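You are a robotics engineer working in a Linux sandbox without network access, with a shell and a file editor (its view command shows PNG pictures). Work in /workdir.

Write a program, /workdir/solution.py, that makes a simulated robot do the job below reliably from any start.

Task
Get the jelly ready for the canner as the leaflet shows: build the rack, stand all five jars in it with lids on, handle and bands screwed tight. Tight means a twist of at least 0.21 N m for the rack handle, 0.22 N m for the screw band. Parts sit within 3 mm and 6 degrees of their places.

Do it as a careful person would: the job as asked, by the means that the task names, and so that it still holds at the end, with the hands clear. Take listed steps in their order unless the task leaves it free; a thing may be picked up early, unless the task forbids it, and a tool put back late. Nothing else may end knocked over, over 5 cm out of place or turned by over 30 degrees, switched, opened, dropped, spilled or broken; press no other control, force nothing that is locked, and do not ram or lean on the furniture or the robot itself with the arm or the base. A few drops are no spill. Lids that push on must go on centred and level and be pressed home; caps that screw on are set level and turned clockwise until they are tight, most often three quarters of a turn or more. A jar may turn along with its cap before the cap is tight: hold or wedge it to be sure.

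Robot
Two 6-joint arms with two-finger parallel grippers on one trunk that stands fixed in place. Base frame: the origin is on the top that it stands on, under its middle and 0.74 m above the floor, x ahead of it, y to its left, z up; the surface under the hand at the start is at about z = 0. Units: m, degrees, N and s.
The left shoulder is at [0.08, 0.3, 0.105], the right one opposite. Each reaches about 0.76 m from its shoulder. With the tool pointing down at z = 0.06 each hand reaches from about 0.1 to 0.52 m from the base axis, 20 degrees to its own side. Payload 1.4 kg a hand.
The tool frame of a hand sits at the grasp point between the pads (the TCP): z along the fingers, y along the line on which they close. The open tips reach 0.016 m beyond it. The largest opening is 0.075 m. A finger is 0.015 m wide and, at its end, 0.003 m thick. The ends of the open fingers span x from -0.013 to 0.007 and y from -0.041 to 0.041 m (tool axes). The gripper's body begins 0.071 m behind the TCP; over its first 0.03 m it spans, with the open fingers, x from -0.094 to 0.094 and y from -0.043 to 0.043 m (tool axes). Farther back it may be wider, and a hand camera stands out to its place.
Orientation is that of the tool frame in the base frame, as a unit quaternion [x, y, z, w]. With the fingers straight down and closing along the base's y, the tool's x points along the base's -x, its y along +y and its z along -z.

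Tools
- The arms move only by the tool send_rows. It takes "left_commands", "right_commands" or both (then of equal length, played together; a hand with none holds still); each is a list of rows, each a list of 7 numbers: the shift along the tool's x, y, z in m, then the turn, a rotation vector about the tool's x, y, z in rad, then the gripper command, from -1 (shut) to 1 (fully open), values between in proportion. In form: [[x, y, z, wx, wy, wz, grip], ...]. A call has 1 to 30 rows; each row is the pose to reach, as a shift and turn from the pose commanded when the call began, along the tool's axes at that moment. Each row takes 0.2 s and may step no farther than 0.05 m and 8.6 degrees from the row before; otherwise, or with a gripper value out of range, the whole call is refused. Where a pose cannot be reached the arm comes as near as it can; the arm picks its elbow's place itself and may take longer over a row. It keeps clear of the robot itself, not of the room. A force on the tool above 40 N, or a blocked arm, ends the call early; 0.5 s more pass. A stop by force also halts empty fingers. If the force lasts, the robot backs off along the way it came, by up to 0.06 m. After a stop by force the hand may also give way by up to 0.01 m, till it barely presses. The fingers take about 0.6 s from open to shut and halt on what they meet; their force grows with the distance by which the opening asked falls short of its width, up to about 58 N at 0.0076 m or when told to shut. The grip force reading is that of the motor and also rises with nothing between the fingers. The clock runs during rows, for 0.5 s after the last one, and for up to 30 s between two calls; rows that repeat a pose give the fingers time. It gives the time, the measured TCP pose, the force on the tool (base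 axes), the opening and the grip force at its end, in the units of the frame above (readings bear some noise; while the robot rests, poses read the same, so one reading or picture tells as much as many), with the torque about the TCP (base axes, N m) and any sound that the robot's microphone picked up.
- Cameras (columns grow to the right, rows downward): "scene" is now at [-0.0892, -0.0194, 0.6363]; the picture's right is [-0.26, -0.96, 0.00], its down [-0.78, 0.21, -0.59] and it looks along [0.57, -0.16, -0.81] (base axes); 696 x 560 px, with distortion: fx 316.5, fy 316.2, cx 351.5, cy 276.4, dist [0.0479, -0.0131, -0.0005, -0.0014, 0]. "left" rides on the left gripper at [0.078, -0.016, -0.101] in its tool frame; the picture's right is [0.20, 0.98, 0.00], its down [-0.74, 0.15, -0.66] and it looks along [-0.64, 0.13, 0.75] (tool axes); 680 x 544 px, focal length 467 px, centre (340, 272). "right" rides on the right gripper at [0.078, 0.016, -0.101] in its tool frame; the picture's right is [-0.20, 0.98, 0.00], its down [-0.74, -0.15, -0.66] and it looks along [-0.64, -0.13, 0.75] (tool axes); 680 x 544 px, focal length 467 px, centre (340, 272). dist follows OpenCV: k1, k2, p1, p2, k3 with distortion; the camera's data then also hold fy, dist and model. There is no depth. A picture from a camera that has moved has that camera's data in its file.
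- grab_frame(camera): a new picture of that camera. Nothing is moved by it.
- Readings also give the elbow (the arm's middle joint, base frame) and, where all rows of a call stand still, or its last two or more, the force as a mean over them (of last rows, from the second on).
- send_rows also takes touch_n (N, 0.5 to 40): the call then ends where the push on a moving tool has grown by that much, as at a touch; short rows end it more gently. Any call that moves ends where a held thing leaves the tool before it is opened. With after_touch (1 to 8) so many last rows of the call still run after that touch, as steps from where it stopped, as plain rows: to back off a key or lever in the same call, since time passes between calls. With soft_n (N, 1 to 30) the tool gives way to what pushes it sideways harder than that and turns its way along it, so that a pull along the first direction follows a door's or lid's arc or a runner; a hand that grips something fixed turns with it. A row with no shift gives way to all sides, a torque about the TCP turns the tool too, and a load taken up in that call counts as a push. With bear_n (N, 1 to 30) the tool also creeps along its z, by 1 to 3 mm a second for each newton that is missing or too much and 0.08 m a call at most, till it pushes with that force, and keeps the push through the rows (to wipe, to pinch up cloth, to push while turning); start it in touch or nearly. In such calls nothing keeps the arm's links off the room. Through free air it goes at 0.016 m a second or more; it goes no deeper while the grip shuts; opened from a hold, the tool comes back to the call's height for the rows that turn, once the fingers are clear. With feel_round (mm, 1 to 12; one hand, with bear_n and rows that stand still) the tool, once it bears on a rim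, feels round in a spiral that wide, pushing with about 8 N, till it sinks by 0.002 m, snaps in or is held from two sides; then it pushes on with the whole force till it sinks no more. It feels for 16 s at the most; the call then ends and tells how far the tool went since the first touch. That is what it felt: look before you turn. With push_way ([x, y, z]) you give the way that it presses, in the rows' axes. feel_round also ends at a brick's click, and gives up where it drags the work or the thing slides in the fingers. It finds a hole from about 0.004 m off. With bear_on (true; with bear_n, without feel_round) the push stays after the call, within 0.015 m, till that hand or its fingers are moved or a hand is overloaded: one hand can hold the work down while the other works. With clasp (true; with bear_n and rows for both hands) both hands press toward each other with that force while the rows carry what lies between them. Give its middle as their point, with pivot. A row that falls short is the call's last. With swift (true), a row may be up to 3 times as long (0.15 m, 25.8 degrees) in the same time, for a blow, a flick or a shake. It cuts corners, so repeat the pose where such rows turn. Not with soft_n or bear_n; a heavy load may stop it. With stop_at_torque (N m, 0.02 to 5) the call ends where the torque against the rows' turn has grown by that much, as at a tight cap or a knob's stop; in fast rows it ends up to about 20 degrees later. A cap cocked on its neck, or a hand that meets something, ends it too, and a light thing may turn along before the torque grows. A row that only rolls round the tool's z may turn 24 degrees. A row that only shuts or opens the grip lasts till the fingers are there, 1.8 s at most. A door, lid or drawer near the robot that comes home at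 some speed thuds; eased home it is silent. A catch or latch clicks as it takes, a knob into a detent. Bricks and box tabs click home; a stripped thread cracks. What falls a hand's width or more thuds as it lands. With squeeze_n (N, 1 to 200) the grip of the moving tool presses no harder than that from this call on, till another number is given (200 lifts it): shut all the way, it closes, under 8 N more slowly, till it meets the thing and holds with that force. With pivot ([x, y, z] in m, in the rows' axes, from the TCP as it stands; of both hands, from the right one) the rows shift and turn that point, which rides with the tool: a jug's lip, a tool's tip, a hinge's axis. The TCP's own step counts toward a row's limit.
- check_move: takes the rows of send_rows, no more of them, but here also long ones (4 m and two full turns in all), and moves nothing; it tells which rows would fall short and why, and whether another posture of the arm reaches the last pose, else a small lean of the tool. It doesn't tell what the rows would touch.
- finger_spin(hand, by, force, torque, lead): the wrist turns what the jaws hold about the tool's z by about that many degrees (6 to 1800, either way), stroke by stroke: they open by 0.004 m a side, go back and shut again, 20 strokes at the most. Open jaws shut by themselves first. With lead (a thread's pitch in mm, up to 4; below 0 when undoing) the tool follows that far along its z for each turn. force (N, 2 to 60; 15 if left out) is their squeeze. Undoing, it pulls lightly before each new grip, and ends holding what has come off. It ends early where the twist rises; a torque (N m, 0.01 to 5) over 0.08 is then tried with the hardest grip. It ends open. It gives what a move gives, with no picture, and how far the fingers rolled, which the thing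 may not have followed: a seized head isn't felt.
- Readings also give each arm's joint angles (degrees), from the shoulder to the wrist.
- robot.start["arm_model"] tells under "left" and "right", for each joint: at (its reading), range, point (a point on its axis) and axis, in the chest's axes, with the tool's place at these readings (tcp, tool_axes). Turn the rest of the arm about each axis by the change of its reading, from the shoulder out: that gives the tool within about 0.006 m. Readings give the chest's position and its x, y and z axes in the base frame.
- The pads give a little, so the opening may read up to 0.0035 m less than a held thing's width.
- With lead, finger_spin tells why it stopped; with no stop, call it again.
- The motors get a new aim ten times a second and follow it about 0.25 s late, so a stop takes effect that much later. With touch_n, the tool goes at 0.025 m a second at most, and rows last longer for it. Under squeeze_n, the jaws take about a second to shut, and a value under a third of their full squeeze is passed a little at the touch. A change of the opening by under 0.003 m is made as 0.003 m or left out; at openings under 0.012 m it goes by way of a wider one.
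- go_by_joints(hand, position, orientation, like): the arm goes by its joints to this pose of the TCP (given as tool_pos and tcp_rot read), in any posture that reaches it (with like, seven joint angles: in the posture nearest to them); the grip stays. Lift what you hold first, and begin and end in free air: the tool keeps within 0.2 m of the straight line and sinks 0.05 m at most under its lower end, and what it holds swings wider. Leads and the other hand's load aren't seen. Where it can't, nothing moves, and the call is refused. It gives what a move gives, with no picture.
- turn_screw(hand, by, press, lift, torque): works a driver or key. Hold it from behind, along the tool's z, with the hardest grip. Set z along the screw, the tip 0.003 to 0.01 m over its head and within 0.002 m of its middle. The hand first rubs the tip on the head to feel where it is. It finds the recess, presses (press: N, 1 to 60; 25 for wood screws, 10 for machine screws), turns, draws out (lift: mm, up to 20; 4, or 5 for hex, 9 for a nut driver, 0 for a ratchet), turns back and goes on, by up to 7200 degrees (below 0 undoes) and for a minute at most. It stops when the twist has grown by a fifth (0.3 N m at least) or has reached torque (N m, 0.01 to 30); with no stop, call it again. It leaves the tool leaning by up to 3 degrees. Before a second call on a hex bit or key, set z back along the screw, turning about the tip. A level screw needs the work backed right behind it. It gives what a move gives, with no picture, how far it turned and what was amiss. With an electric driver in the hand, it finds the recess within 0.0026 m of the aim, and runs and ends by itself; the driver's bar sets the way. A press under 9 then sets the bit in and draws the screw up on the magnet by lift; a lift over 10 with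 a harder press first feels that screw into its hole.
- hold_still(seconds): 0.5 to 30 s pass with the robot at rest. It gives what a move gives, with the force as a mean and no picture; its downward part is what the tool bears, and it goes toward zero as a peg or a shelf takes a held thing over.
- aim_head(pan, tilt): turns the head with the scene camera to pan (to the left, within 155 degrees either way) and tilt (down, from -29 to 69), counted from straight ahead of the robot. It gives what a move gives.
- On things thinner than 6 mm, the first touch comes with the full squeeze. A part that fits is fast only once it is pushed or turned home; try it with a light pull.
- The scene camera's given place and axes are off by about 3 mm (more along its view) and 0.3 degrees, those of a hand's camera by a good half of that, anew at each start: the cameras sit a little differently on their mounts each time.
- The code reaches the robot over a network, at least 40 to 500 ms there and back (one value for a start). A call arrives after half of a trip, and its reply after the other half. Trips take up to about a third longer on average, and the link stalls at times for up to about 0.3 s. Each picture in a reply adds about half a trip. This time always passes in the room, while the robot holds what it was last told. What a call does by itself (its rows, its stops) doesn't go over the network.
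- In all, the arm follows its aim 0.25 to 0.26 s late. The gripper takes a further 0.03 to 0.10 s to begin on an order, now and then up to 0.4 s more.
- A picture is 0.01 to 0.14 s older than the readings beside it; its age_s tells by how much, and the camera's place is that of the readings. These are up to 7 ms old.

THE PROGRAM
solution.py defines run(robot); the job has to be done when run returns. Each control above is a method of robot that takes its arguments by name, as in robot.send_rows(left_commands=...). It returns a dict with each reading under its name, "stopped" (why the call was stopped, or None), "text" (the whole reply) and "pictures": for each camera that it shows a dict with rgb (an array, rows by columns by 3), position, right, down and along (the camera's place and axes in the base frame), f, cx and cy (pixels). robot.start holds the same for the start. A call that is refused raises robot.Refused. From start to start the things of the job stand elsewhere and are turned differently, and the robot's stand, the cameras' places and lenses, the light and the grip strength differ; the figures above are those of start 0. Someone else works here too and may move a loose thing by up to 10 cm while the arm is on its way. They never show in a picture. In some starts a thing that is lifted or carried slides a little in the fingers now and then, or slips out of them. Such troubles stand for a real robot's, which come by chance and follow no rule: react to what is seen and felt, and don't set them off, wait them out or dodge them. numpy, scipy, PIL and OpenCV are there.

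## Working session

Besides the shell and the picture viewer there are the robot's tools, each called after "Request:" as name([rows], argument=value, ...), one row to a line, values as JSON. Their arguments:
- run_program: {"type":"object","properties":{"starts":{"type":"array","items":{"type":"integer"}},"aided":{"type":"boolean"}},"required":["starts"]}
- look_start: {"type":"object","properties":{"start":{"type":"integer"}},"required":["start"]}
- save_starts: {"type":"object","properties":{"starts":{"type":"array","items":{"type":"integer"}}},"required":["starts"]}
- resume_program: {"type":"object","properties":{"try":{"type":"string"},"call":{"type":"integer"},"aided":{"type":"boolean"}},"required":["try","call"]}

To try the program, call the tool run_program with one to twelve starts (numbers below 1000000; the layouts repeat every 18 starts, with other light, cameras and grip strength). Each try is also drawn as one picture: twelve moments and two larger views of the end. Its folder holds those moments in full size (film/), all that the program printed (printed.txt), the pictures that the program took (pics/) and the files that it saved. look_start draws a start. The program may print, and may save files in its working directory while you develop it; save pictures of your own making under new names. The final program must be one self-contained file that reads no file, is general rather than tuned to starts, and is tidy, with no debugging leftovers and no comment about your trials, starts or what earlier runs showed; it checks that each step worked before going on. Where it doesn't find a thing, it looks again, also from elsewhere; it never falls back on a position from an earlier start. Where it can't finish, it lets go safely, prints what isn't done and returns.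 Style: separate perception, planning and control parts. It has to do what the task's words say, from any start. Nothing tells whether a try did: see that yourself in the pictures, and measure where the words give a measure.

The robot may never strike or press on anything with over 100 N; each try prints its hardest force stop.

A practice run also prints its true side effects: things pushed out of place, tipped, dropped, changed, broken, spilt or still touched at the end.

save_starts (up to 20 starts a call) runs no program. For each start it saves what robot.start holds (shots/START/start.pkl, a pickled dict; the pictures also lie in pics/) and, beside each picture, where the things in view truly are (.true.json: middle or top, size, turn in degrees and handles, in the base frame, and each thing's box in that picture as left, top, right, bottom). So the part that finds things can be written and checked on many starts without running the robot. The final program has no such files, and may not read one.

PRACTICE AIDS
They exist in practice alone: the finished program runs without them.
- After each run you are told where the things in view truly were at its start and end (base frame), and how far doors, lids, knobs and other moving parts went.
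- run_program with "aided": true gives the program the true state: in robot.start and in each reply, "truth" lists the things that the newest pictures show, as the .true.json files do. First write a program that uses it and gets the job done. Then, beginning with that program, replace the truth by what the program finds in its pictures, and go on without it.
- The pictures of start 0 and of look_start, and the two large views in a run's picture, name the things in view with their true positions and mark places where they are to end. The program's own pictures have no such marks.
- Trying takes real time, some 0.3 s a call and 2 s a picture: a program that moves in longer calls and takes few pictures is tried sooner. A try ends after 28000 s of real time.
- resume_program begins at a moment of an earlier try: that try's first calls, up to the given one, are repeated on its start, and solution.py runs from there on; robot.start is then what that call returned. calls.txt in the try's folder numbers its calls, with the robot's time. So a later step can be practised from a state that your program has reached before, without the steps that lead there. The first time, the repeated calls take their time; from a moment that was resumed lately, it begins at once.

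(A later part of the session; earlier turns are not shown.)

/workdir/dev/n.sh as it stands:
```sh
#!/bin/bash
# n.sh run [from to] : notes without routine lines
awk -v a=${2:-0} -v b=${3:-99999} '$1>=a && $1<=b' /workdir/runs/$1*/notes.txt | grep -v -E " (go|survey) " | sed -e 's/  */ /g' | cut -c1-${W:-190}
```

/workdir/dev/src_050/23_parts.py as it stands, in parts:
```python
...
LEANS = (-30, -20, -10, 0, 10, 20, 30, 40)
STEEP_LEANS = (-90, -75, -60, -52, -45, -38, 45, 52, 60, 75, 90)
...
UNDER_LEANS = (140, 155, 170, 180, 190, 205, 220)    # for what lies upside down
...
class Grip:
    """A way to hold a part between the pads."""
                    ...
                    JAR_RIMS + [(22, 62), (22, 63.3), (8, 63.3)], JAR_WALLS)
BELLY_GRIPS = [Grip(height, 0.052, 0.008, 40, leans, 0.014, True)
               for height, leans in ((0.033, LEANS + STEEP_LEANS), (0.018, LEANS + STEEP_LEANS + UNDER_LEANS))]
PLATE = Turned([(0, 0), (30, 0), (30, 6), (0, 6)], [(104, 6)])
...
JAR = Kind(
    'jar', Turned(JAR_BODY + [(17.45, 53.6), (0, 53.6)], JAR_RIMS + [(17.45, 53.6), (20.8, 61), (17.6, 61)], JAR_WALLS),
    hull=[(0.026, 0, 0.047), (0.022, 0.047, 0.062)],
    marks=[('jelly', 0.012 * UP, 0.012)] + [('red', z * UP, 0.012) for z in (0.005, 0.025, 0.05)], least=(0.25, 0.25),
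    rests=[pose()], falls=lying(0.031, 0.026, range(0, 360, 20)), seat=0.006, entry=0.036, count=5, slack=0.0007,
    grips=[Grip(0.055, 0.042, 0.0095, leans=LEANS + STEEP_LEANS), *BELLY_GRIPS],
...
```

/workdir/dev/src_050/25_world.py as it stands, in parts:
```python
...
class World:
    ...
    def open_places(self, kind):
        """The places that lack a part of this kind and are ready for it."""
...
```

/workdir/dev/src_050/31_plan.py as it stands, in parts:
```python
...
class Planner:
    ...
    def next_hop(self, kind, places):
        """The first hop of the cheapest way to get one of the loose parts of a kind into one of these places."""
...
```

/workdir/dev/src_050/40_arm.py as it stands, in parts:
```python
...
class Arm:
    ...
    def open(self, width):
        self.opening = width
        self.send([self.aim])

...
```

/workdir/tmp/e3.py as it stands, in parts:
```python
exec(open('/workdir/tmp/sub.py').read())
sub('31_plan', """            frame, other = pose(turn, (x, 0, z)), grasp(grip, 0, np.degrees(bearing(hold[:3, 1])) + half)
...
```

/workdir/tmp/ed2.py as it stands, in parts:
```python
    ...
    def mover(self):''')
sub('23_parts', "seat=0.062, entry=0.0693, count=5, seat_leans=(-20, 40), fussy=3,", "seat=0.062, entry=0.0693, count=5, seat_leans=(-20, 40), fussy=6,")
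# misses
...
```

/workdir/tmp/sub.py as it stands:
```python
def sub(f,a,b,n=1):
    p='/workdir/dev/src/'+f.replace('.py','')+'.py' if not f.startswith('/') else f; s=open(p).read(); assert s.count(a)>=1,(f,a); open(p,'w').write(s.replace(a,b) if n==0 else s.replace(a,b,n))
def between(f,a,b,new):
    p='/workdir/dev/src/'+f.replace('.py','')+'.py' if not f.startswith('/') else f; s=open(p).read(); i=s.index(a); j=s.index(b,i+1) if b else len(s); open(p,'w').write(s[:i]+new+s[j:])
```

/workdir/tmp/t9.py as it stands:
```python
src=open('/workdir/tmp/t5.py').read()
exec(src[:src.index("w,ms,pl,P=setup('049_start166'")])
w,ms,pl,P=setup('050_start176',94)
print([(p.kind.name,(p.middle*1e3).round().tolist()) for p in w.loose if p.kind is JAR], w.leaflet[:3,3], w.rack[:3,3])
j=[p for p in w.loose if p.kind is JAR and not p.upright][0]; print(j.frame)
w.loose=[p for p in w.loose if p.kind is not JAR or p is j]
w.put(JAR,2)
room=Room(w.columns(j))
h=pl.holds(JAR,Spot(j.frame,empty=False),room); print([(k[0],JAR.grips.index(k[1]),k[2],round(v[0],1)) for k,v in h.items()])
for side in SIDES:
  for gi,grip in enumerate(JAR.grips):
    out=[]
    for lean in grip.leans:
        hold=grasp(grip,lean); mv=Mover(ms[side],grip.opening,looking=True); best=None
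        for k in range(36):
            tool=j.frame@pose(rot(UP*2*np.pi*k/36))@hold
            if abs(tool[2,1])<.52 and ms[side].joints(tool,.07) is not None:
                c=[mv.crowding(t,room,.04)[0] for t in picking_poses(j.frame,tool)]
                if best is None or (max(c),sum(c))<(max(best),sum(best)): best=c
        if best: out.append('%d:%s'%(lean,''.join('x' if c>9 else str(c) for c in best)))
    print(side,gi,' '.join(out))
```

```bash
cd /workdir; cat > tmp/e4.py <<'EOF'
exec(open('/workdir/tmp/sub.py').read())
sub('23_parts', """BELLY_GRIPS = [Grip(height, 0.052, 0.008, 40, leans, 0.014, True)
               for height, leans in ((0.033, LEANS + STEEP_LEANS), (0.018, LEANS + STEEP_LEANS + UNDER_LEANS))]""", """BELLY_GRIPS = [Grip(height, 0.052, 0.008, 40, LEANS + STEEP_LEANS + (-120, -105, 105, 115, 128) + leans, 0.014, True)
               for height, leans in ((0.033, ()), (0.018, UNDER_LEANS))]""")
EOF
python3 tmp/e4.py; cat >> tmp/t9.py <<'EOF'
t=time.time(); hop=pl.next_hop(JAR,w.open_places(JAR)); print(hop and (hop.side,hop.lean,hop.spot.frame[:3,2:].T,hop.cost),time.time()-t)
EOF
python3 tmp/t9.py; export R=.2 B=1.2 HOP=1; (timeout 500 python3 tmp/cov.py jar 10 0 2 4 > tmp/a.txt 2>&1 & timeout 500 python3 tmp/cov.py sea 10 1 3 14; wait; cat tmp/a.txt) | cut -c1-1500
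```

```text
[('jar', [501.0, -92.0, 26.0]), ('jar', [129.0, -150.0, 32.0])] [ 0.546 -0.14  -0.   ] [ 0.353 -0.114  0.   ]
[[-0.013 -0.12   0.993  0.47 ]
 [ 0.127  0.985  0.121 -0.095]
 [-0.992  0.128  0.002  0.026]
 [ 0.     0.     0.     1.   ]]
[('right', 1, 105, np.float64(2.6)), ('right', 1, 115, np.float64(7.5)), ('right', 2, 105, np.float64(2.8))]
left 0 
left 1 115:4244 128:4344
left 2 105:4023 115:4244 128:4244 140:4444 155:4444 170:4444 180:4444 190:4xx4
right 0 
right 1 90:4xxx 105:1122 115:3111 128:4244
right 2 90:4244 105:2010 115:4032 128:4244 140:4444 155:4444 170:4444
('right', 105, array([[ 0.   ,  1.   ,  0.   ],
       [ 0.16 , -0.12 ,  0.026]]), np.float64(20.588576156616355)) 15.761510133743286
```

```bash
cd /workdir; W=170 dev/n.sh 050_start170 | grep -B34 -A8 "doesn't go into its place" | grep -v -E "in hand|trim|rack fit|plate n"; echo; W=170 dev/n.sh 050_start171 | grep -B14 -A6 "swivelled" | grep -v -E "trim|rack fit|plate n|racked" | head -60
```

```text
 2106 #1270 p257 aim miss=(4.5 0.0 0.0|0.2 -0.9 -0.3)
 2107 #1272 p258 in hand band fit=0.71 moved=(-0.1 0.0 0.1|-0.0 0.3 -0.0)
 2107 #1272 p258 lid fit=0.79 moved=(0.1 0.0 0.0|-0.0 -0.3 -0.0) T[lid -2,+2 z66 y-111 t0] T[jel -2,+2 z6 y-22 t0]
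 2107 #1272 p258 aim miss=(-1.0 1.4 0.0|-0.3 0.4 0.1)
 2107 #1272 p258 beneath off=(0.2 -0.3 -0.3|0.2 1.1 0.0)
 2112 #1274 p258 lowered sunk=-0.58 off=[3.7 -0.2] T[ban +5,+82 z57 y120 t0]
 2115 #1277 p259 in hand band fit=0.53 moved=(0.0 0.2 -2.2|0.1 -5.2 0.0)
 2115 #1277 p259 in hand band fit=0.80 moved=(-2.4 0.0 -3.0|0.1 -16.7 0.0)
 2115 #1277 p259 tilted on foot=[3.6 -1.2 0.4] T[ban +6,+82 z57 y120 t0]
 2117 #1279 p260 in hand band fit=0.80 moved=(1.5 0.1 -0.5|-0.0 3.9 -0.0)
 2117 #1279 p260 hangs fits=[0.62 0.32] lid=0.72 T[jel +0,+3 z6 y-22 t0]
 2117 #1279 p260 SETBACK the band has swivelled in the fingers put_in:2838 < install:3075 < attempt:3274
 2126 #1283 p261 in hand band fit=0.81 moved=(0.2 -0.0 -0.8|0.1 -0.9 0.1)
 2130 #1285 p261 set down (154,-13,24.7 t90) T[ban +104,-69 z57 y120 t0]
 2156 #1297 p264 HOP band right grip0 lean-30 from (150,-14,24.6 t90) to None (295,-349,8.0 t0) cost 12.3 q[ 82 -27 80 -113 22 36]
 2185 #1300 p265 locate band fit=0.78 (153,-18,25.2 t90) moved=(3.2 -3.7 0.6|0.0 -0.0 2.1) T[ban +101,-66 z57 y120 t0]
 2187 #1302 p266 locate band fit=0.74 (154,-17,25.0 t90) moved=(0.8 0.7 -0.1|-0.0 0.0 0.4) T[ban +100,-66 z57 y120 t0]
--
 2290 #1373 p287 in hand band fit=0.73 moved=(-0.0 0.1 0.0|0.1 -0.4 0.0)
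 2290 #1373 p287 hangs fits=[0.62 0.39] lid=0.77 T[jel -1,+2 z6 y-21 t0]
 2292 #1375 p288 in hand band fit=0.71 moved=(-0.0 0.0 -0.0|0.2 -0.1 0.1)
 2292 #1375 p288 lid fit=0.76 moved=(0.0 0.3 -0.2|-0.5 -0.2 -0.0) T[lid -1,+2 z66 y-107 t0] T[jel -2,+3 z6 y-21 t0]
 2292 #1375 p288 aim miss=(0.4 1.3 0.0|0.0 -0.2 -0.2)
 2292 #1375 p288 beneath off=(0.4 -0.5 -0.9|0.8 2.5 0.0)
 2302 #1380 p288 lowered sunk=1.72 off=[0.54 -1.09] T[ban +4,+82 z57 y120 t0]
 2305 #1383 p289 in hand band fit=0.62 moved=(-0.8 -0.2 -1.8|0.0 -8.8 0.0)
 2305 #1383 p289 tilted on foot=[1.13 -0.64 -0.28] T[ban +4,+82 z57 y120 t0]
 2307 #1385 p290 in hand band fit=0.74 moved=(-0.0 0.3 -0.5|-0.0 -3.8 -0.0)
 2307 #1385 p290 hangs fits=[0.68 0.38] lid=0.80 T[jel -2,+3 z6 y-21 t0]
 2307 #1385 p290 SETBACK the band has swivelled in the fingers put_in:2838 < install:3075 < attempt:3274
 2317 #1390 p291 in hand band fit=0.72 moved=(0.6 -0.0 -0.4|-0.1 2.1 -0.1)
 2321 #1392 p291 set down (146,-20,32.2 t91) T[ban +104,-54 z57 y120 t0]
 2347 #1404 p294 HOP band right grip0 lean-30 from (150,-29,24.6 t90) to None (295,-349,8.0 t0) cost 14.3 q[ 87 -29 78 -104 31 32]
 2375 #1407 p295 locate band fit=0.29 (136,-20,22.8 t90) moved=(-13.9 9.2 -1.8|-0.0 0.0 -0.5) T[ban +118,-64 z57 y120 t0]
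 2375 #1407 p295 SETBACK the band is not where it was take:2609 < install:3067 < attempt:3274
```

```bash
cd /workdir; W=170 dev/n.sh 050_start171 2040 2560 | grep -E "HOP|lowered|tilted|SETBACK|set down|SEATED|shut" | cut -c1-170 | head -50; echo;  W=170 dev/n.sh 050_start170 | grep -B60 -A8 "into its place" | grep -E "HOP|LIFT|lowered|slid|SETBACK|set down|SEATED|fallen|aim m" 
```

```text
 2071 #1251 p252 lowered sunk=9.70 off=[0.25 0.52] T[jel +2,+0 z24 y-147 t2]
 2077 #1257 p253 SEATED sealed jar place=2 off=(-1.7 -2.5 2.0|0.4 0.2 0.0) T[jel +4,+3 z6 y-147 t0] T[pla -10,+66 z0 y-96 t0]
 2077 #1258 p254 HOP band right grip0 lean-20 from (130,-399,0.0 t0) to 1 (238,-169,62.0 t0) cost 6.8 q[-26 -5 52 -31 11 -34]
 2096 #1266 p256 shut width=49.00 miss=(1.1 0.1 0.5|0.0 0.3 -0.1) moved=(-1.1 1.3 -0.5|0.5 0.2 -0.0)
 2112 #1274 p258 lowered sunk=-0.58 off=[3.7 -0.2] T[ban +5,+82 z57 y120 t0]
 2115 #1277 p259 tilted on foot=[3.6 -1.2 0.4] T[ban +6,+82 z57 y120 t0]
 2117 #1279 p260 SETBACK the band has swivelled in the fingers put_in:2838 < install:3075 < attempt:3274
 2130 #1285 p261 set down (154,-13,24.7 t90) T[ban +104,-69 z57 y120 t0]
 2156 #1297 p264 HOP band right grip0 lean-30 from (150,-14,24.6 t90) to None (295,-349,8.0 t0) cost 12.3 q[ 82 -27 80 -113 22 36]
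 2191 #1304 p266 shut width=47.90 miss=(1.4 0.3 -0.5|-0.0 0.3 -0.4) moved=(0.4 1.5 2.2|0.4 -0.5 0.3)
 2208 #1311 p267 set down (296,-348,11.8 t1) T[ban +16,+152 z57 y161 t0]
 2211 #1315 p268 HOP band right grip0 lean-10 from (295,-349,8.0 t0) to 1 (246,-171,62.0 t0) cost 5.0 q[-11 17 21 -28 0 -1]
 2220 #1321 p270 shut width=49.10 miss=(0.3 -0.9 0.0|-0.2 -0.0 0.0) moved=(0.3 0.8 -0.6|0.4 -0.1 -0.0)
 2238 #1330 p272 lowered sunk=1.37 off=[1.19 -1.67] T[ban +5,+82 z57 y120 t0]
 2241 #1333 p273 tilted on foot=[3.5 -1.5 -2.0] T[ban +5,+82 z57 y120 t0]
 2253 #1341 p275 lowered sunk=-1.62 off=[1.91 -0.69] T[ban +4,+81 z57 y120 t0]
 2254 #1343 p276 tilted on foot=[1.74 -0.53 1.49] T[ban +4,+81 z57 y120 t0]
 2266 #1352 p279 lowered sunk=-3.45 off=[2.2 -0.4] T[ban +4,+82 z57 y120 t0]
 2267 #1354 p280 tilted on foot=[2.4 -0.6 3.4] T[ban +4,+82 z57 y120 t0]
 2278 #1361 p282 lowered sunk=-1.55 off=[1.93 -0.95] T[ban +4,+82 z57 y120 t0]
 2279 #1363 p283 tilted on foot=[1.58 -1.00 1.48] T[ban +4,+82 z57 y120 t0]
 2288 #1369 p285 lowered sunk=-2.05 off=[1.77 -1.00] T[ban +5,+81 z57 y120 t0]
 2289 #1371 p286 tilted on foot=[1.4 -0.6 2.3] T[ban +5,+81 z57 y120 t0]
 2302 #1380 p288 lowered sunk=1.72 off=[0.54 -1.09] T[ban +4,+82 z57 y120 t0]
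 2305 #1383 p289 tilted on foot=[1.13 -0.64 -0.28] T[ban +4,+82 z57 y120 t0]
 2307 #1385 p290 SETBACK the band has swivelled in the fingers put_in:2838 < install:3075 < attempt:3274
 2321 #1392 p291 set down (146,-20,32.2 t91) T[ban +104,-54 z57 y120 t0]
 2347 #1404 p294 HOP band right grip0 lean-30 from (150,-29,24.6 t90) to None (295,-349,8.0 t0) cost 14.3 q[ 87 -29 78 -104 31 32]
 2375 #1407 p295 SETBACK the band is not where it was take:2609 < install:3067 < attempt:3274
 2424 #1418 p298 HOP band right grip0 lean-10 from (128,-42,0.0 t0) to 1 (244,-170,62.0 t0) cost 5.5 q[ 74 23 15 -28 -1 4]
 2436 #1422 p299 SETBACK the band lies otherwise than it seemed to take:2612 < install:3067 < attempt:3274
 2497 #1441 p304 shut width=49.10 miss=(-0.2 -0.6 1.5|-0.3 -0.1 0.1) moved=(0.1 0.6 -3.0|0.2 -0.1 -0.2)
 2519 #1451 p307 shut width=49.20 miss=(0.0 0.5 -0.6|-0.1 0.2 0.3) moved=(0.6 0.5 0.8|0.1 -0.1 -0.1)
 2546 #1462 p308 set down (297,-348,9.5 t1) T[ban +16,+152 z57 y161 t0]
 2556 #1468 p309 HOP band right grip0 lean-10 from (295,-349,8.0 t0) to 1 (244,-170,62.0 t0) cost 6.7 q[-11 17 21 -28 0 -1]
```

```bash
cd /workdir; W=170 dev/n.sh 050_start181 | grep -B22 -A10 "no room to put" | grep -v -E "trim|rack fit|plate n|racked"; echo; W=170 dev/n.sh 050_start170 | grep -B70 -A12 "t go into" | grep -E "HOP|LIFT|lowered|slid|SETBACK|set down|SEATED|fallen|aim m" | cut -c1-150
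```

```text
 893 #538 p117 lowered sunk=0.54 off=[0.64 0.27] T[lid -2,+3 z69 y150 t0]
 899 #543 p117 pinched w=42.70 z=-2.26 T[lid -2,+3 z66 y150 t0]
 902 #547 p118 SEATED lid place=4 off=(-0.9 -0.6 -1.9|0.0 -0.2 0.0) T[lid -2,+2 z66 y150 t0] T[jel -2,+3 z6 y38 t0]
 902 #548 p119 HOP lid left grip0 lean-10 from (324,549,19.0 t0) to 3 (331,232,68.0 t0) cost 1.3 q[ 32 25 8 -32 -10 82]
 909 #552 p120 locate lid fit=0.90 (323,551,20.2 t0) moved=(-0.4 2.1 1.2|0.2 -0.2 0.0) T[lid -1,+2 z17 y-90 t0]
 910 #554 p121 locate lid fit=0.87 (324,551,20.5 t0) moved=(0.5 -0.1 0.3|0.4 -0.2 0.0) T[lid -2,+2 z17 y-90 t0]
 914 #556 p121 shut width=42.50 miss=(0.0 -0.3 0.7|0.3 -0.2 0.0) moved=(-0.6 0.3 -3.6|-0.3 0.5 0.0)
 918 #559 p121 shut width=42.70 miss=(-0.1 -1.4 -0.8|-0.3 0.0 0.3) moved=(0.6 -0.2 1.7|0.2 -0.2 0.1)
 927 #563 p122 in hand lid fit=0.80 moved=(-0.2 0.3 -1.1|0.2 -0.5 0.0)
 927 #563 p122 aim miss=(0.0 -0.3 0.0|-0.4 -0.2 0.2)
 930 #564 p122 lowered sunk=2.70 off=[-0.60 0.07] T[lid -1,+1 z65 y39 t1]
 933 #568 p123 SEATED lid place=3 off=(0.9 -2.2 -1.2|0.1 -0.3 -0.0) T[lid -1,+1 z66 y39 t0] T[jel -1,+2 z6 y69 t0]
 933 #569 p124 HOP lid left grip0 lean-0 from (249,550,19.0 t0) to 1 (443,174,68.0 t0) cost 3.9 q[ 45 10 26 -35 0 105]
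 939 #571 p125 locate lid fit=0.85 (249,551,20.4 t0) moved=(0.3 1.1 1.4|-0.1 0.0 0.0) T[lid -2,+2 z17 y-90 t0]
 941 #573 p126 locate lid fit=0.85 (249,551,20.8 t0) moved=(-0.5 0.5 0.5|0.2 0.2 -0.0) T[lid -2,+2 z17 y-90 t0]
 945 #575 p126 shut width=42.50 miss=(0.3 -0.4 -0.4|0.2 -0.0 -0.1) moved=(-0.3 -0.2 -2.2|-0.2 0.2 0.0)
 949 #579 p126 shut width=42.70 miss=(0.8 0.9 0.5|0.0 -0.0 -0.0) moved=(0.1 0.3 0.0|0.1 -0.1 0.0)
 951 #580 p126 SETBACK no room to put the lid down facing:2666 < put_in:2830 < install:3075 < attempt:3274
 957 #583 p127 in hand lid fit=0.83 moved=(0.4 0.2 -0.2|-0.0 0.6 0.0)
 961 #585 p127 set down (323,463,19.4 t0) T[lid -2,-1 z17 y1 t0]
 977 #594 p130 HOP lid left grip0 lean10 from (324,464,19.0 t0) to 1 (443,174,68.0 t0) cost 0.4 q[ 32 12 22 -44 0 2]
 1002 #596 p131 locate lid fit=0.85 (324,462,19.3 t0) moved=(0.2 -2.1 0.3|0.4 -0.2 0.0) T[lid -2,+1 z17 y1 t0]
 1003 #598 p132 locate lid fit=0.87 (324,463,20.0 t0) moved=(-0.3 0.9 0.7|0.5 -0.2 -0.0) T[lid -2,+0 z17 y1 t0]
 1007 #600 p132 shut width=42.70 miss=(-0.0 0.9 0.3|0.2 -0.0 -0.1) moved=(-0.6 -0.6 -2.1|-0.3 0.3 0.1)
 1014 #604 p133 in hand lid fit=0.77 moved=(0.2 0.3 -0.7|-0.6 0.1 0.1)
 1014 #604 p133 aim miss=(1.6 -1.3 0.0|-0.5 0.2 0.0)
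```

```bash
cd /workdir; W=170 dev/n.sh 050_start174 | grep -E "SETBACK|INJECT|HOP (jar|spa)|locate jar|fallen" | head -32;  W=170 dev/n.sh 050_start174 | grep -B6 -A3 -E "sit well|get to the"; W=170 dev/n.sh 050_start180 0 330 | grep -v -E "trim|in hand|calib" | head -50
```

```text
 77 #40 p16 HOP spacer left grip0 lean90 from (470,33,10.5 t90) to None (130,79,10.0 t90) cost 17.9 q[-43 52 -34 -31 -16 39]
 93 #43 p17 SETBACK the spacer lies otherwise than it seemed to take:2612 < install:3067 < attempt:3274
 113 #51 p20 HOP spacer right grip0 lean20 from (453,15,0.9 t0) to 0 (302,22,6.0 t0) cost 1.1 q[ 38 46 -27 -38 -4 -11]
 471 #267 p56 HOP jar left grip0 lean-0 from (356,327,8.0 t0) to 3 (251,-9,6.0 t0) cost 0.1 q[ 5 16 8 -24 0 5]
 476 #269 p57 locate jar fit=0.78 (347,318,8.2 t0) moved=(-9.0 -9.0 0.2|0.1 0.3 -0.0) T[jel +0,-3 z8 y-90 t0]
 478 #271 p58 locate jar fit=0.78 (348,318,8.1 t0) moved=(1.0 -0.0 -0.1|0.1 0.1 0.0) T[jel -1,-3 z8 y-90 t0]
 510 #293 p62 HOP jar left grip0 lean-0 from (357,416,8.0 t0) to 1 (328,91,6.0 t0) cost 0.2 q[ 20 21 2 -23 0 10]
 519 #297 p63 locate jar fit=0.79 (346,406,8.3 t1) moved=(-11.6 -10.4 0.3|0.3 0.8 -0.0) T[jel +1,-3 z8 y-90 t0]
 521 #299 p64 locate jar fit=0.77 (347,406,8.0 t0) moved=(1.2 0.0 -0.3|0.2 0.2 0.0) T[jel -0,-3 z8 y-90 t0]
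 543 #314 p67 HOP jar left grip0 lean10 from (444,210,8.0 t0) to 0 (369,26,6.0 t0) cost 0.8 q[-13 28 -9 -29 -1 -3]
 547 #316 p68 locate jar fit=0.49 (427,203,2.5 t10) moved=(-17.4 -6.9 -5.5|0.2 9.7 -0.4) T[jel +3,-2 z8 y-62 t0]
 549 #318 p69 locate jar fit=0.76 (435,204,8.7 t0) moved=(8.0 0.5 6.2|-0.2 -9.6 -0.0) T[jel +0,-3 z8 y-62 t0]
 572 #334 p72 HOP jar left grip0 lean10 from (433,327,8.0 t0) to 4 (321,-34,6.0 t0) cost 0.8 q[ 4 23 -2 -31 1 4]
 577 #337 p73 locate jar fit=0.77 (423,318,7.9 t0) moved=(-10.2 -9.3 -0.1|0.2 -0.2 -0.0) T[jel -1,-3 z8 y-90 t0]
 579 #339 p74 locate jar fit=0.83 (422,318,8.0 t0) moved=(-0.6 0.1 0.1|0.1 0.1 -0.0) T[jel -0,-3 z8 y-90 t0]
 608 #359 p78 HOP jar left grip0 lean40 from (453,434,8.0 t0) to 2 (254,69,6.0 t0) cost 1.7 q[ 14 8 24 -70 -16 -20]
 616 #362 p79 locate jar fit=0.32 (448,432,-1.5 t1) moved=(-4.8 -2.2 -9.5|0.2 -0.9 -0.0) T[jel -25,-29 z8 y-90 t0]
 616 #362 p79 SETBACK the jar is not where it was take:2609 < install:3067 < attempt:3274
 660 #385 p89 fallen jar spot=[425.0 408.7 31.5] (423,408,7.7 t1) fit=0.73 share=0.64 over=False T[jel -1,-4 z8 y-90 t0]
 686 #386 p89 HOP jar left grip0 lean30 from (423,408,7.7 t1) to 2 (253,68,6.0 t0) cost 1.6 q[ 16 6 24 -60 0 2]
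 693 #389 p90 locate jar fit=0.54 (395,388,48.2 t178) moved=(-28.1 -19.2 40.5|-179.2 -14.9 -2.4) T[jel -19,-9 z8 y-88 t0]
 693 #389 p90 SETBACK the jar lies otherwise than it seemed to take:2612 < install:3067 < attempt:3274
 714 #398 p94 locate jar fit=0.81 (376,382,7.6 t0) moved=(-18.6 -6.3 -40.6|-179.3 -14.5 0.3) T[jel -0,-2 z8 y-88 t0]
 714 #398 p94 SETBACK the jar lies otherwise than it seemed to take:2612 < turn_over:3235 < rescue:3219 < install:3060 < attempt:3274
 729 #405 p97 HOP jar left grip0 lean0 from (376,382,7.6 t0) to 2 (254,69,6.0 t0) cost 1.5 q[ 15 23 0 -22 0 0]
 734 #407 p98 locate jar fit=0.80 (376,382,7.8 t0) moved=(-0.3 -0.3 0.2|-0.0 0.2 0.0) T[jel -0,-2 z8 y-88 t0]
 736 #409 p99 locate jar fit=0.80 (376,382,8.2 t0) moved=(-0.0 0.6 0.4|0.1 0.1 0.0) T[jel +0,-2 z8 y-88 t0]
 750 #414 p99 INJECT jar (255,67,51.2 t3)
 755 #416 p99 SETBACK injected drop follow:3405 < drive:2426 < go:2557 < aim_at:2718 < offer:2813 < put_in:2835 < install:3075 < attempt:3274
 804 #435 p107 fallen jar spot=[253.3 68.0 35.7] (252,67,7.5 t0) fit=0.76 share=0.57 over=False T[jel -1,-2 z6 y95 t0]
 933 #497 p121 SETBACK the lid doesn't sit well check_seat:3101 < install:3076 < attempt:3274
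 2025 #1164 p239 SETBACK the hand doesn't get to the band close_on:2582 < seize:2595 < take:2621 < install:3067 < attempt:3274
 896 #485 p117 lowered sunk=1.80 off=[-0.67 0.70] T[lid -4,-3 z65 y-49 t4]
 899 #489 p118 racked fit=0.84 moved=(-1.0 1.2 -0.6|-1.1 3.3 0.0)
 899 #489 p118 second look lid off=(-1.0 1.2 -0.6|-1.2 3.3 0.0)
 916 #495 p120 rack fit=0.57 moved=(-0.5 -0.7 0.9|0.0 0.2 0.0)
 933 #497 p121 racked fit=0.68 moved=(1.7 -0.3 0.6|-0.7 2.9 0.0)
 933 #497 p121 SEATED lid place=1 off=(1.7 -0.3 0.6|-0.8 2.9 0.0) T[lid -3,-3 z65 y-49 t4] T[jel -1,-2 z6 y-82 t0]
 933 #497 p121 SETBACK the lid doesn't sit well check_seat:3101 < install:3076 < attempt:3274
 951 #504 p123 rack fit=0.56 moved=(0.7 0.5 1.4|0.0 0.1 0.1)
 951 #505 p124 HOP lid left grip0 lean10 from (328,88,68.6 t3) to 4 (323,-37,68.0 t0) cost 3.0 q[-35 17 3 -25 -6 -53]
 970 #508 p125 locate lid fit=0.87 (325,88,67.8 t4) moved=(-3.1 -0.3 -0.8|-0.4 0.5 0.2) T[lid -2,-2 z65 y-49 t4]
--
 2021 #1158 p238 SHORT left hand out of reach, approached as far as the arm can: row 2 (row 2: the arm would meet the robot's body; short by 0.005 m and 1.0 degrees) 
 2022 #1160 p239 locate band fit=0.81 (154,279,8.2 t15) moved=(-0.2 -0.6 -0.7|-0.3 0.5 -1.1) T[ban +1,-1 z-2 y-61 t15]
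 2023 #1161 p239 SHORT left hand out of reach, approached as far as the arm can: row 1 (row 1: the arm would meet the robot's body; short by 0.005 m and 0.0 degrees) 
 2023 #1161 p239 LAG by=[-2.3 -0.8 8.8 -9.4 1.7 -1.6]
 2025 #1163 p239 SHORT left hand out of reach, approached as far as the arm can: row 1 (row 1: the arm would meet the robot's body; short by 0.007 m and 1.0 degrees) 
 2025 #1163 p239 LAG by=[-2.1 -0.7 8.6 -9.3 1.7 -1.6]
 2025 #1164 p239 SETBACK the hand doesn't get to the band close_on:2582 < seize:2595 < take:2621 < install:3067 < attempt:3274
 2041 #1170 p241 rack fit=0.65 moved=(1.5 0.5 1.4|-0.0 -0.4 0.1)
 2041 #1171 p242 HOP band left grip0 lean-30 from (154,279,8.2 t15) to None (160,126,0.0 t0) cost 14.1 q[ 22 -12 56 -28 14 -13]
 2067 #1174 p243 locate band fit=0.82 (154,279,8.9 t15) moved=(-0.1 0.0 0.7|-0.2 0.1 -0.7) T[ban +1,-2 z-2 y-61 t15]
 86 #42 p18 HOP spacer right grip0 lean10 from (488,-101,0.0 t0) to 0 (326,-194,6.0 t0) cost 0.8 q[ 24 49 -34 -24 4 24]
 95 #44 p19 locate spacer fit=0.85 (487,-104,0.7 t0) moved=(-0.9 -2.6 0.7|0.3 0.2 -0.0) T[spa -3,+2 z0 y-142 t0]
 97 #46 p20 locate spacer fit=0.76 (487,-103,0.6 t0) moved=(-0.5 0.3 -0.1|0.2 0.2 -0.0) T[spa -3,+1 z0 y-142 t0]
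 102 #49 p20 shut width=19.20 miss=(-2.0 -0.4 -0.9|-0.1 0.3 0.2) moved=(-0.5 -0.5 -2.9|-0.2 0.1 0.1)
 102 #49 p20 DUE {'sealed jar': np.int64(185), 'jar': np.int64(31), 'band': np.int64(104)} 
 109 #52 p21 plate n=40 moved=(-0.5 -0.0 -0.5|0.0 0.1 0.1)
 109 #52 p21 aim miss=(-0.3 0.2 0.0|-0.1 -0.3 0.5)
 114 #54 p21 lowered sunk=7.53 off=[-0.81 -0.35] T[spa -3,-0 z44 y-127 t2]
 118 #56 p21 slid above=0.94
 121 #60 p22 plate n=49 moved=(-0.1 -0.8 -0.5|-0.0 0.1 -0.1)
 121 #60 p22 racked fit=0.68 moved=(-0.4 0.5 -0.3|0.1 0.0 -0.0)
 121 #60 p22 SEATED spacer place=0 off=(-0.1 0.6 -0.3|0.1 -0.0 -0.0) T[spa -2,+1 z6 y-126 t0] T[pla -2,+1 z0 y8 t0]
 121 #61 p23 HOP divider right grip0 lean-0 from (407,-476,8.0 t0) to 0 (325,-194,32.0 t0) cost 0.7 q[-25 38 -15 -24 0 -14]
 128 #64 p24 locate divider fit=0.79 (400,-475,9.2 t0) moved=(-6.6 1.2 1.2|0.5 -0.1 -0.2) T[div +6,+0 z8 y-90 t0]
 130 #66 p25 locate divider fit=0.27 (395,-473,7.2 t0) moved=(-5.1 2.2 -2.0|0.4 -0.3 -28.7) T[div -17,+49 z8 y-89 t0]
 130 #66 p25 SETBACK the divider is not where it was take:2609 < install:3067 < attempt:3274
 145 #71 p27 plate n=64 moved=(-0.1 0.6 -0.4|-0.2 0.1 -0.0)
 152 #73 p28 HOP divider right grip0 lean10 from (378,-425,8.0 t0) to 0 (325,-194,32.0 t0) cost 0.8 q[-21 18 15 -43 -2 -10]
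 158 #75 p29 locate divider fit=0.71 (374,-425,8.8 t0) moved=(-4.3 -0.6 0.8|-0.2 -0.4 0.3) T[div +4,+1 z8 y-89 t0]
 161 #77 p30 locate divider fit=0.68 (374,-425,8.8 t1) moved=(0.1 -0.0 -0.0|-0.3 -0.5 0.2) T[div +4,+1 z8 y-89 t0]
 166 #79 p30 shut width=24.90 miss=(-0.9 0.9 0.2|-0.2 0.3 0.0) moved=(0.7 -0.3 -0.7|0.0 -0.2 0.1)
 173 #83 p31 plate n=27 moved=(0.4 -0.1 -0.4|0.0 0.1 0.0)
 173 #83 p31 aim miss=(-0.9 -1.0 0.0|-0.1 0.5 -0.2)
 180 #86 p31 lowered sunk=8.09 off=[-0.50 -0.23] T[div +2,+4 z42 y-58 t1]
 183 #88 p31 slid above=0.19
 186 #92 p32 plate n=34 moved=(-0.6 1.0 -0.6|0.0 -0.1 0.4)
 186 #92 p32 racked fit=0.69 moved=(-0.7 -0.3 0.7|-0.1 -0.0 6.2)
 186 #92 p32 second look divider off=(-0.7 0.1 0.7|-0.1 0.0 6.2)
 200 #96 p34 plate n=35 moved=(0.5 -0.8 -0.4|-0.2 0.0 -0.4)
 202 #98 p35 plate n=34 moved=(-0.6 1.9 0.0|0.1 0.0 0.1)
 202 #98 p35 racked fit=0.72 moved=(-0.3 -0.1 1.0|0.2 -0.1 6.4)
 202 #98 p35 SEATED divider place=0 off=(-0.3 0.1 1.0|0.1 -0.2 6.4) T[div +3,+2 z32 y-58 t0] T[pla -2,-2 z0 y8 t0]
 202 #98 p35 SETBACK the divider doesn't sit well check_seat:3101 < install:3076 < attempt:3274
 216 #102 p37 plate n=37 moved=(0.7 -2.2 -0.4|-0.1 0.0 -0.2)
 216 #103 p38 HOP divider right grip0 lean-10 from (325,-192,32.0 t0) to 0 (326,-194,32.0 t0) cost 1.6 q[ 29 22 8 -21 5 -27]
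 221 #105 p39 locate divider fit=0.79 (324,-195,32.9 t0) moved=(-0.6 -3.4 0.9|0.2 0.4 -0.3) T[div +4,+5 z32 y-58 t0]
 225 #107 p40 locate divider fit=0.75 (324,-194,32.8 t0) moved=(0.0 1.1 -0.1|0.2 0.3 0.1) T[div +4,+4 z32 y-58 t0]
 230 #109 p40 shut width=23.80 miss=(-0.9 -0.4 0.4|-0.1 -0.2 -0.1) moved=(0.2 -0.3 -1.3|-0.1 0.3 0.1)
 233 #112 p41 plate n=28 moved=(-2.1 -0.6 -0.4|-0.0 0.3 -0.0)
 233 #112 p41 aim miss=(-3.0 -0.8 0.0|-0.3 -0.2 -0.3)
 235 #114 p42 plate n=30 moved=(-0.0 0.2 -0.3|-0.0 0.3 0.0)
 235 #114 p42 aim miss=(-1.5 0.7 0.0|-0.5 0.5 -0.5)
 249 #122 p42 lowered sunk=7.50 off=[0.25 -0.95] T[div +4,+4 z42 y-66 t1]
 252 #124 p42 slid above=1.47
 256 #128 p43 plate n=32 moved=(-0.4 -0.7 -0.3|-0.1 0.5 0.0)
 256 #128 p43 racked fit=0.71 moved=(0.7 -0.2 0.8|0.1 0.2 -0.5)
 256 #128 p43 SEATED divider place=0 off=(0.5 -0.5 0.8|0.2 0.1 -0.5) T[div +6,+4 z32 y-65 t0] T[pla -1,+2 z0 y8 t0]
 256 #129 p44 HOP handle right grip1 lean-60 from (482,-596,15.3 t84) to None (400,-379,8.0 t0) cost 9.5 q[-42 38 -15 -39 -18 -45]
 267 #131 p45 locate handle fit=0.47 (483,-615,16.6 t85) moved=(1.1 -19.3 1.4|-0.5 -1.0 -6.2) T[han +0,-9 z-6 y-79 t90]
 271 #133 p46 locate handle fit=0.45 (485,-604,16.6 t91) moved=(1.6 10.8 0.0|1.2 -6.2 12.7) T[han -2,-8 z-6 y-79 t90]
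```

```bash
cd /workdir; wc -l dev/src/*; cat dev/src/27_fallen.py
```

```text
    29 dev/src/00_head.py
   159 dev/src/10_kin.py
   215 dev/src/20_view.py
   264 dev/src/21_fit.py
    40 dev/src/22_hand.py
   171 dev/src/23_parts.py
    93 dev/src/24_survey.py
   282 dev/src/25_world.py
   232 dev/src/26_close.py
   165 dev/src/27_fallen.py
   225 dev/src/30_room.py
   361 dev/src/31_plan.py
   266 dev/src/40_arm.py
   391 dev/src/41_hand.py
   432 dev/src/50_job.py
  3325 total
# ---------------------------------------------------------------------------
# Perception: a part that may lie anyhow, from several sides
# ---------------------------------------------------------------------------

def colour_spots(views, paint, middle):
    """The points near a middle round which the views agree best in showing a paint's colours."""
    cell, across = 0.004, np.arange(-0.15, 0.15, 0.004)
    grid = np.stack(np.meshgrid(across + middle[0], across + middle[1], np.arange(0.002, 0.125, cell)), -1)
    votes = 0
    for view in views:
        pixels = view.project(grid.reshape(len(grid), -1, 3))
        votes += view.shows(pixels) * (sample(sum(map(view.shares.get, paint.patches)), pixels) - 0.55)
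    density = gaussian_filter(np.maximum(votes.reshape(grid.shape[:3]) - 0.45, 0), 0.012 / cell, mode='constant')
    peaks = (density == maximum_filter(density, 11)) & (density > max(0.01, 0.25 * density.max()))
    return grid[peaks][np.argsort(-density[peaks])[:3]]


def by_colour(views, paint, spot):
    """Where, near a spot, the middle of a paint has to be for it to cover most of its colours in the views."""
    turns, middles = Rotation.random(600, CHANCE), spot + CHANCE.normal(0, 0.012, (600, 3))
    for scatter in np.geomspace(1, 0.08, 10):
        matrices = turns.as_matrix()
        filled, matched = sum(paint.cover(view, matrices, middles - matrices @ paint.middle) for view in views)
        ranks = np.argsort(0.45 * filled - matched)[np.arange(600) % int(15 + 90 * scatter)]
        turns = Rotation.from_rotvec(CHANCE.normal(0, 0.45 * scatter, (600, 3))) * turns[ranks]
        middles = middles[ranks] + CHANCE.normal(0, 0.008 * scatter, (600, 3))
    return middles.mean(0) if np.linalg.norm(middles.mean(0) - spot) < 0.04 else spot


def rim_spots(views, middle):
    """The points near a middle round which the views agree best in showing the rim of a grey lid."""
    across, heights = np.arange(-0.17, 0.17, 0.001), np.arange(0.003, 0.08, 0.004)
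    grid = np.stack(np.meshgrid(across + middle[0], across + middle[1], heights), -1).transpose(2, 0, 1, 3)
    offsets = np.add.outer(1j * np.arange(-26, 27), np.arange(-26, 27))
    rim = np.exp(-((np.abs(offsets) - 22) / 1.5) ** 2 - 2j * np.angle(offsets))
    votes, grey = np.zeros(grid.shape[:3], complex), np.zeros(grid.shape[:3])
    for view, (level, plan) in itertools.product(views, enumerate(grid)):
        pixels = view.project(plan)
        down, right = np.gradient(np.log(sample(view.rgb, pixels) + np.float32(30)), axis=(0, 1))
        slopes, shown = np.sum((right + 1j * down) ** 2, -1), view.shows(pixels)
        votes[level] += shown * slopes / (np.abs(slopes) + (EDGE_LEVEL / 2) ** 2)
        grey[level] += shown * (sample(view.shares['steel'], pixels) - 0.5)
    score = fftconvolve(votes, rim[None], 'same').real * (gaussian_filter(grey, (0, 8, 8)) > 0.1)
    peaks = (score == maximum_filter(score, (11, 21, 21))) & (score > max(60, 0.4 * score.max()))
    note('rims', scores=np.sort(score[peaks])[::-1][:5] if peaks.any() else np.zeros(1))  #dev
    return grid[peaks][np.argsort(-score[peaks])[:5]]


def edge_votes(views, shape, frames, shifts):
    """For each pose and each shift of it, how much of a shape's outline lies on or near edges in the views."""
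    votes = np.zeros((len(frames), *shifts.shape[:-1]))
    for view in map(View.copy, views):
        view.slopes = cv2.GaussianBlur(view.slopes, (0, 0), 1.5)
        for vote, frame in zip(votes, frames):
            points, tangents = shape.outline(apply(inverse(frame), view.eye))
            thin = slice(None, None, len(points) // 60 + 1)
            points, tangents = apply(frame, points[thin]), tangents[thin] @ frame[:3, :3].T
            pixels = view.project(shifts.reshape(-1, 1, 3) + points)
            strengths = edge_strength(view, pixels, pixel_normals(view, points, tangents)) * view.shows(pixels)
            vote += strengths.mean(1).reshape(vote.shape)
    return votes


def resting_near(views, kind, middle):
    """The poses near a middle in which a part, at rest on something flat, lies on most edges."""
    across, frames = np.arange(-0.12, 0.12, 0.002), [shifted(rest, middle) for rest in kind.rests]
    shifts = np.stack(np.meshgrid(across, across, (0, PLATE_TOP + 0.001)), -1)
    votes = edge_votes(views, kind.shape, frames, shifts)
    peaks = np.argwhere(votes == maximum_filter(votes, (len(frames) * 2, 7, 7, 3)))
    return [shifted(frames[k], shifts[i, j, level]) for k, i, j, level in peaks[np.argsort(-votes[tuple(peaks.T)])[:4]]]


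def best_shifted(views, kind, frames):
    """The best of these poses, each moved by up to 16 mm to where it lies on most edges."""
    shifts = np.mgrid[-5:6, -5:6, -5:6].reshape(3, -1).T * 0.003
    shifts = shifts[np.linalg.norm(shifts, axis=1) < 0.016]
    votes = edge_votes(views, kind.shape, frames, shifts)
    return [shifted(frames[k], shifts[votes[k].argmax()]) for k in np.argsort(-votes.max(1))[:30]]


def all_attitudes(kind, spot):
    """Poses of a part in which its paint's middle is at a spot, and in which it doesn't reach far into the table."""
    arm = np.linalg.norm(hull_points(kind, pose(place=-kind.paint.middle)), axis=1).max()
    heights = np.linspace(1, -1, int(12 * (arm / 0.009) ** 2))
    turns = [rot(UP * 2.4 * k) @ rot((0, np.arccos(height), 0)) for k, height in enumerate(heights)]
    frames = [pose(turn, spot - turn @ kind.paint.middle) for turn in turns]
    return [frame for frame in frames if hull_points(kind, frame)[:, 2].min() > -0.012]


def hunches(views, world, kind, middle):
    """Sets of poses that a part near a middle may have. A jar has most likely fallen into an open place."""
    for place in world.open_places(kind) if kind in (JAR, SEALED_JAR) and world.in_rack(middle) else ():
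        if kind.paint.share(views, seat := world.rack @ world.seat(kind, place)) > 0.18:
            yield [seat]
    if kind in (SPACER, DIVIDER):
        yield from ([frame] for frame in resting_near(views, kind, middle))
    else:
        spots = (rim_spots(views, middle) if kind is LID
                 else (by_colour(views, kind.paint, spot) for spot in colour_spots(views, kind.paint, middle)))
        yield from filter(None, (all_attitudes(kind, spot) for spot in spots))


def credit(views, kind, frame, blur=1.5):
    """How well the views bear out a pose by edges and colours. One that reaches into the table counts for less."""
    sunk = max(-0.004 - hull_points(kind, frame)[:, 2].min(), 0)
    return support(views, kind.shape, frame, blur) + 0.3 * kind.paint.share(views, frame) - 10 * sunk


def by_edges(views, kind, frames):
    """The pose, near one of these, that the views bear out best."""
    for keep, reaches in ((20, (9, 6)), (8, (6, 5, 4)), (3, (5, 4, 3)), (1, (4, 3, 3))):
        frames = [settle_outline(views, kind.shape, frame, frame, TUMBLED, reaches) for frame in frames]
        frames = sorted(frames, key=lambda frame: -credit(views, kind, frame, reaches[-1] / 2))[:keep]
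        middle = pose(place=kind.shape.middle)
        frames += [frame @ middle @ nudge(CHANCE.normal(0, 0.6 * TUMBLED)) @ inverse(middle)
                   for frame in frames for _ in range(50 // keep)]
    return frames[0]


def either_way(views, kind, frame):
    """This pose or one the other way round, whichever the views bear out better."""
    others = [by_edges(views, kind, look_alikes(kind, frame))] if kind.falls else []
    return max([frame] + others, key=lambda frame: credit(views, kind, frame))


def overlaps(part, other):
    """Whether two parts would have to be inside each other."""
    inner = apply(part.frame, np.linspace(0.2, 0.8, 7)[:, None] * part.kind.hull[-1][2] * UP)
    inner = apply(inverse(other.frame), inner)
    return any(np.any((np.hypot(*inner.T[:2]) < radius) & (inner[:, 2] > low) & (inner[:, 2] < high))
               for radius, low, high in other.kind.hull)


def find_fallen(views, world, kind, middle):
    """A part that lies near a middle in any attitude and is none of the known ones, or None."""
    known = [part for part in world.loose + world.racked()
             if not part.doubtful and (kind in GREY or part.kind not in (SPACER, DIVIDER))]
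    alike = [part for part in known if kind in GREY or part.kind.paint.hues & kind.paint.hues]
    masked = [view.copy() for view in views]
    for view, other in itertools.product(masked, alike):
        hide_part(view, other, 0.002)
    for view in masked if kind in GREY else ():
        world.hide_leaflet(view)
    found = []
    for frames in hunches(masked, world, kind, middle):
        spot, clear = apply(frames[0], kind.paint.middle), [view.copy() for view in views]
        if any(distance(spot, base) < 0.075 and spot[2] > 0.02 for base in BASES.values()):
            continue
        for view in clear:
            hide_nearer(view, known, spot)
        upright = pose(place=spot - kind.paint.middle)
        clear = sorted(clear, key=lambda view: len(trace(view, kind.shape, upright)[0]))[-5:]
        if kind in (JAR, SEALED_JAR, BAND) and len(frames) > 1:
            frames = best_shifted(clear, kind, frames)
        part = Part(kind, either_way(clear, kind, by_edges(clear, kind, frames)), sure=True)
        fit, share = support(clear, kind.shape, part.frame, 2), kind.paint.share(clear, part.frame)
        note('fallen', kind.name, spot=1e3 * spot, at=part.frame, fit=fit, share=share, over=any(overlaps(part, other) for other in alike), truth=(kind, part.frame))  #dev
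        convincing = fit > 0.45 and fit * share > (0.52 if kind in GREY else 0.18)
        if convincing and not any(overlaps(part, other) for other in alike if other.kind is not DIVIDER):
            found.append((fit, part))
            if fit > 0.62:
                break
    return max(found, key=first, default=(0, None))[1]
```

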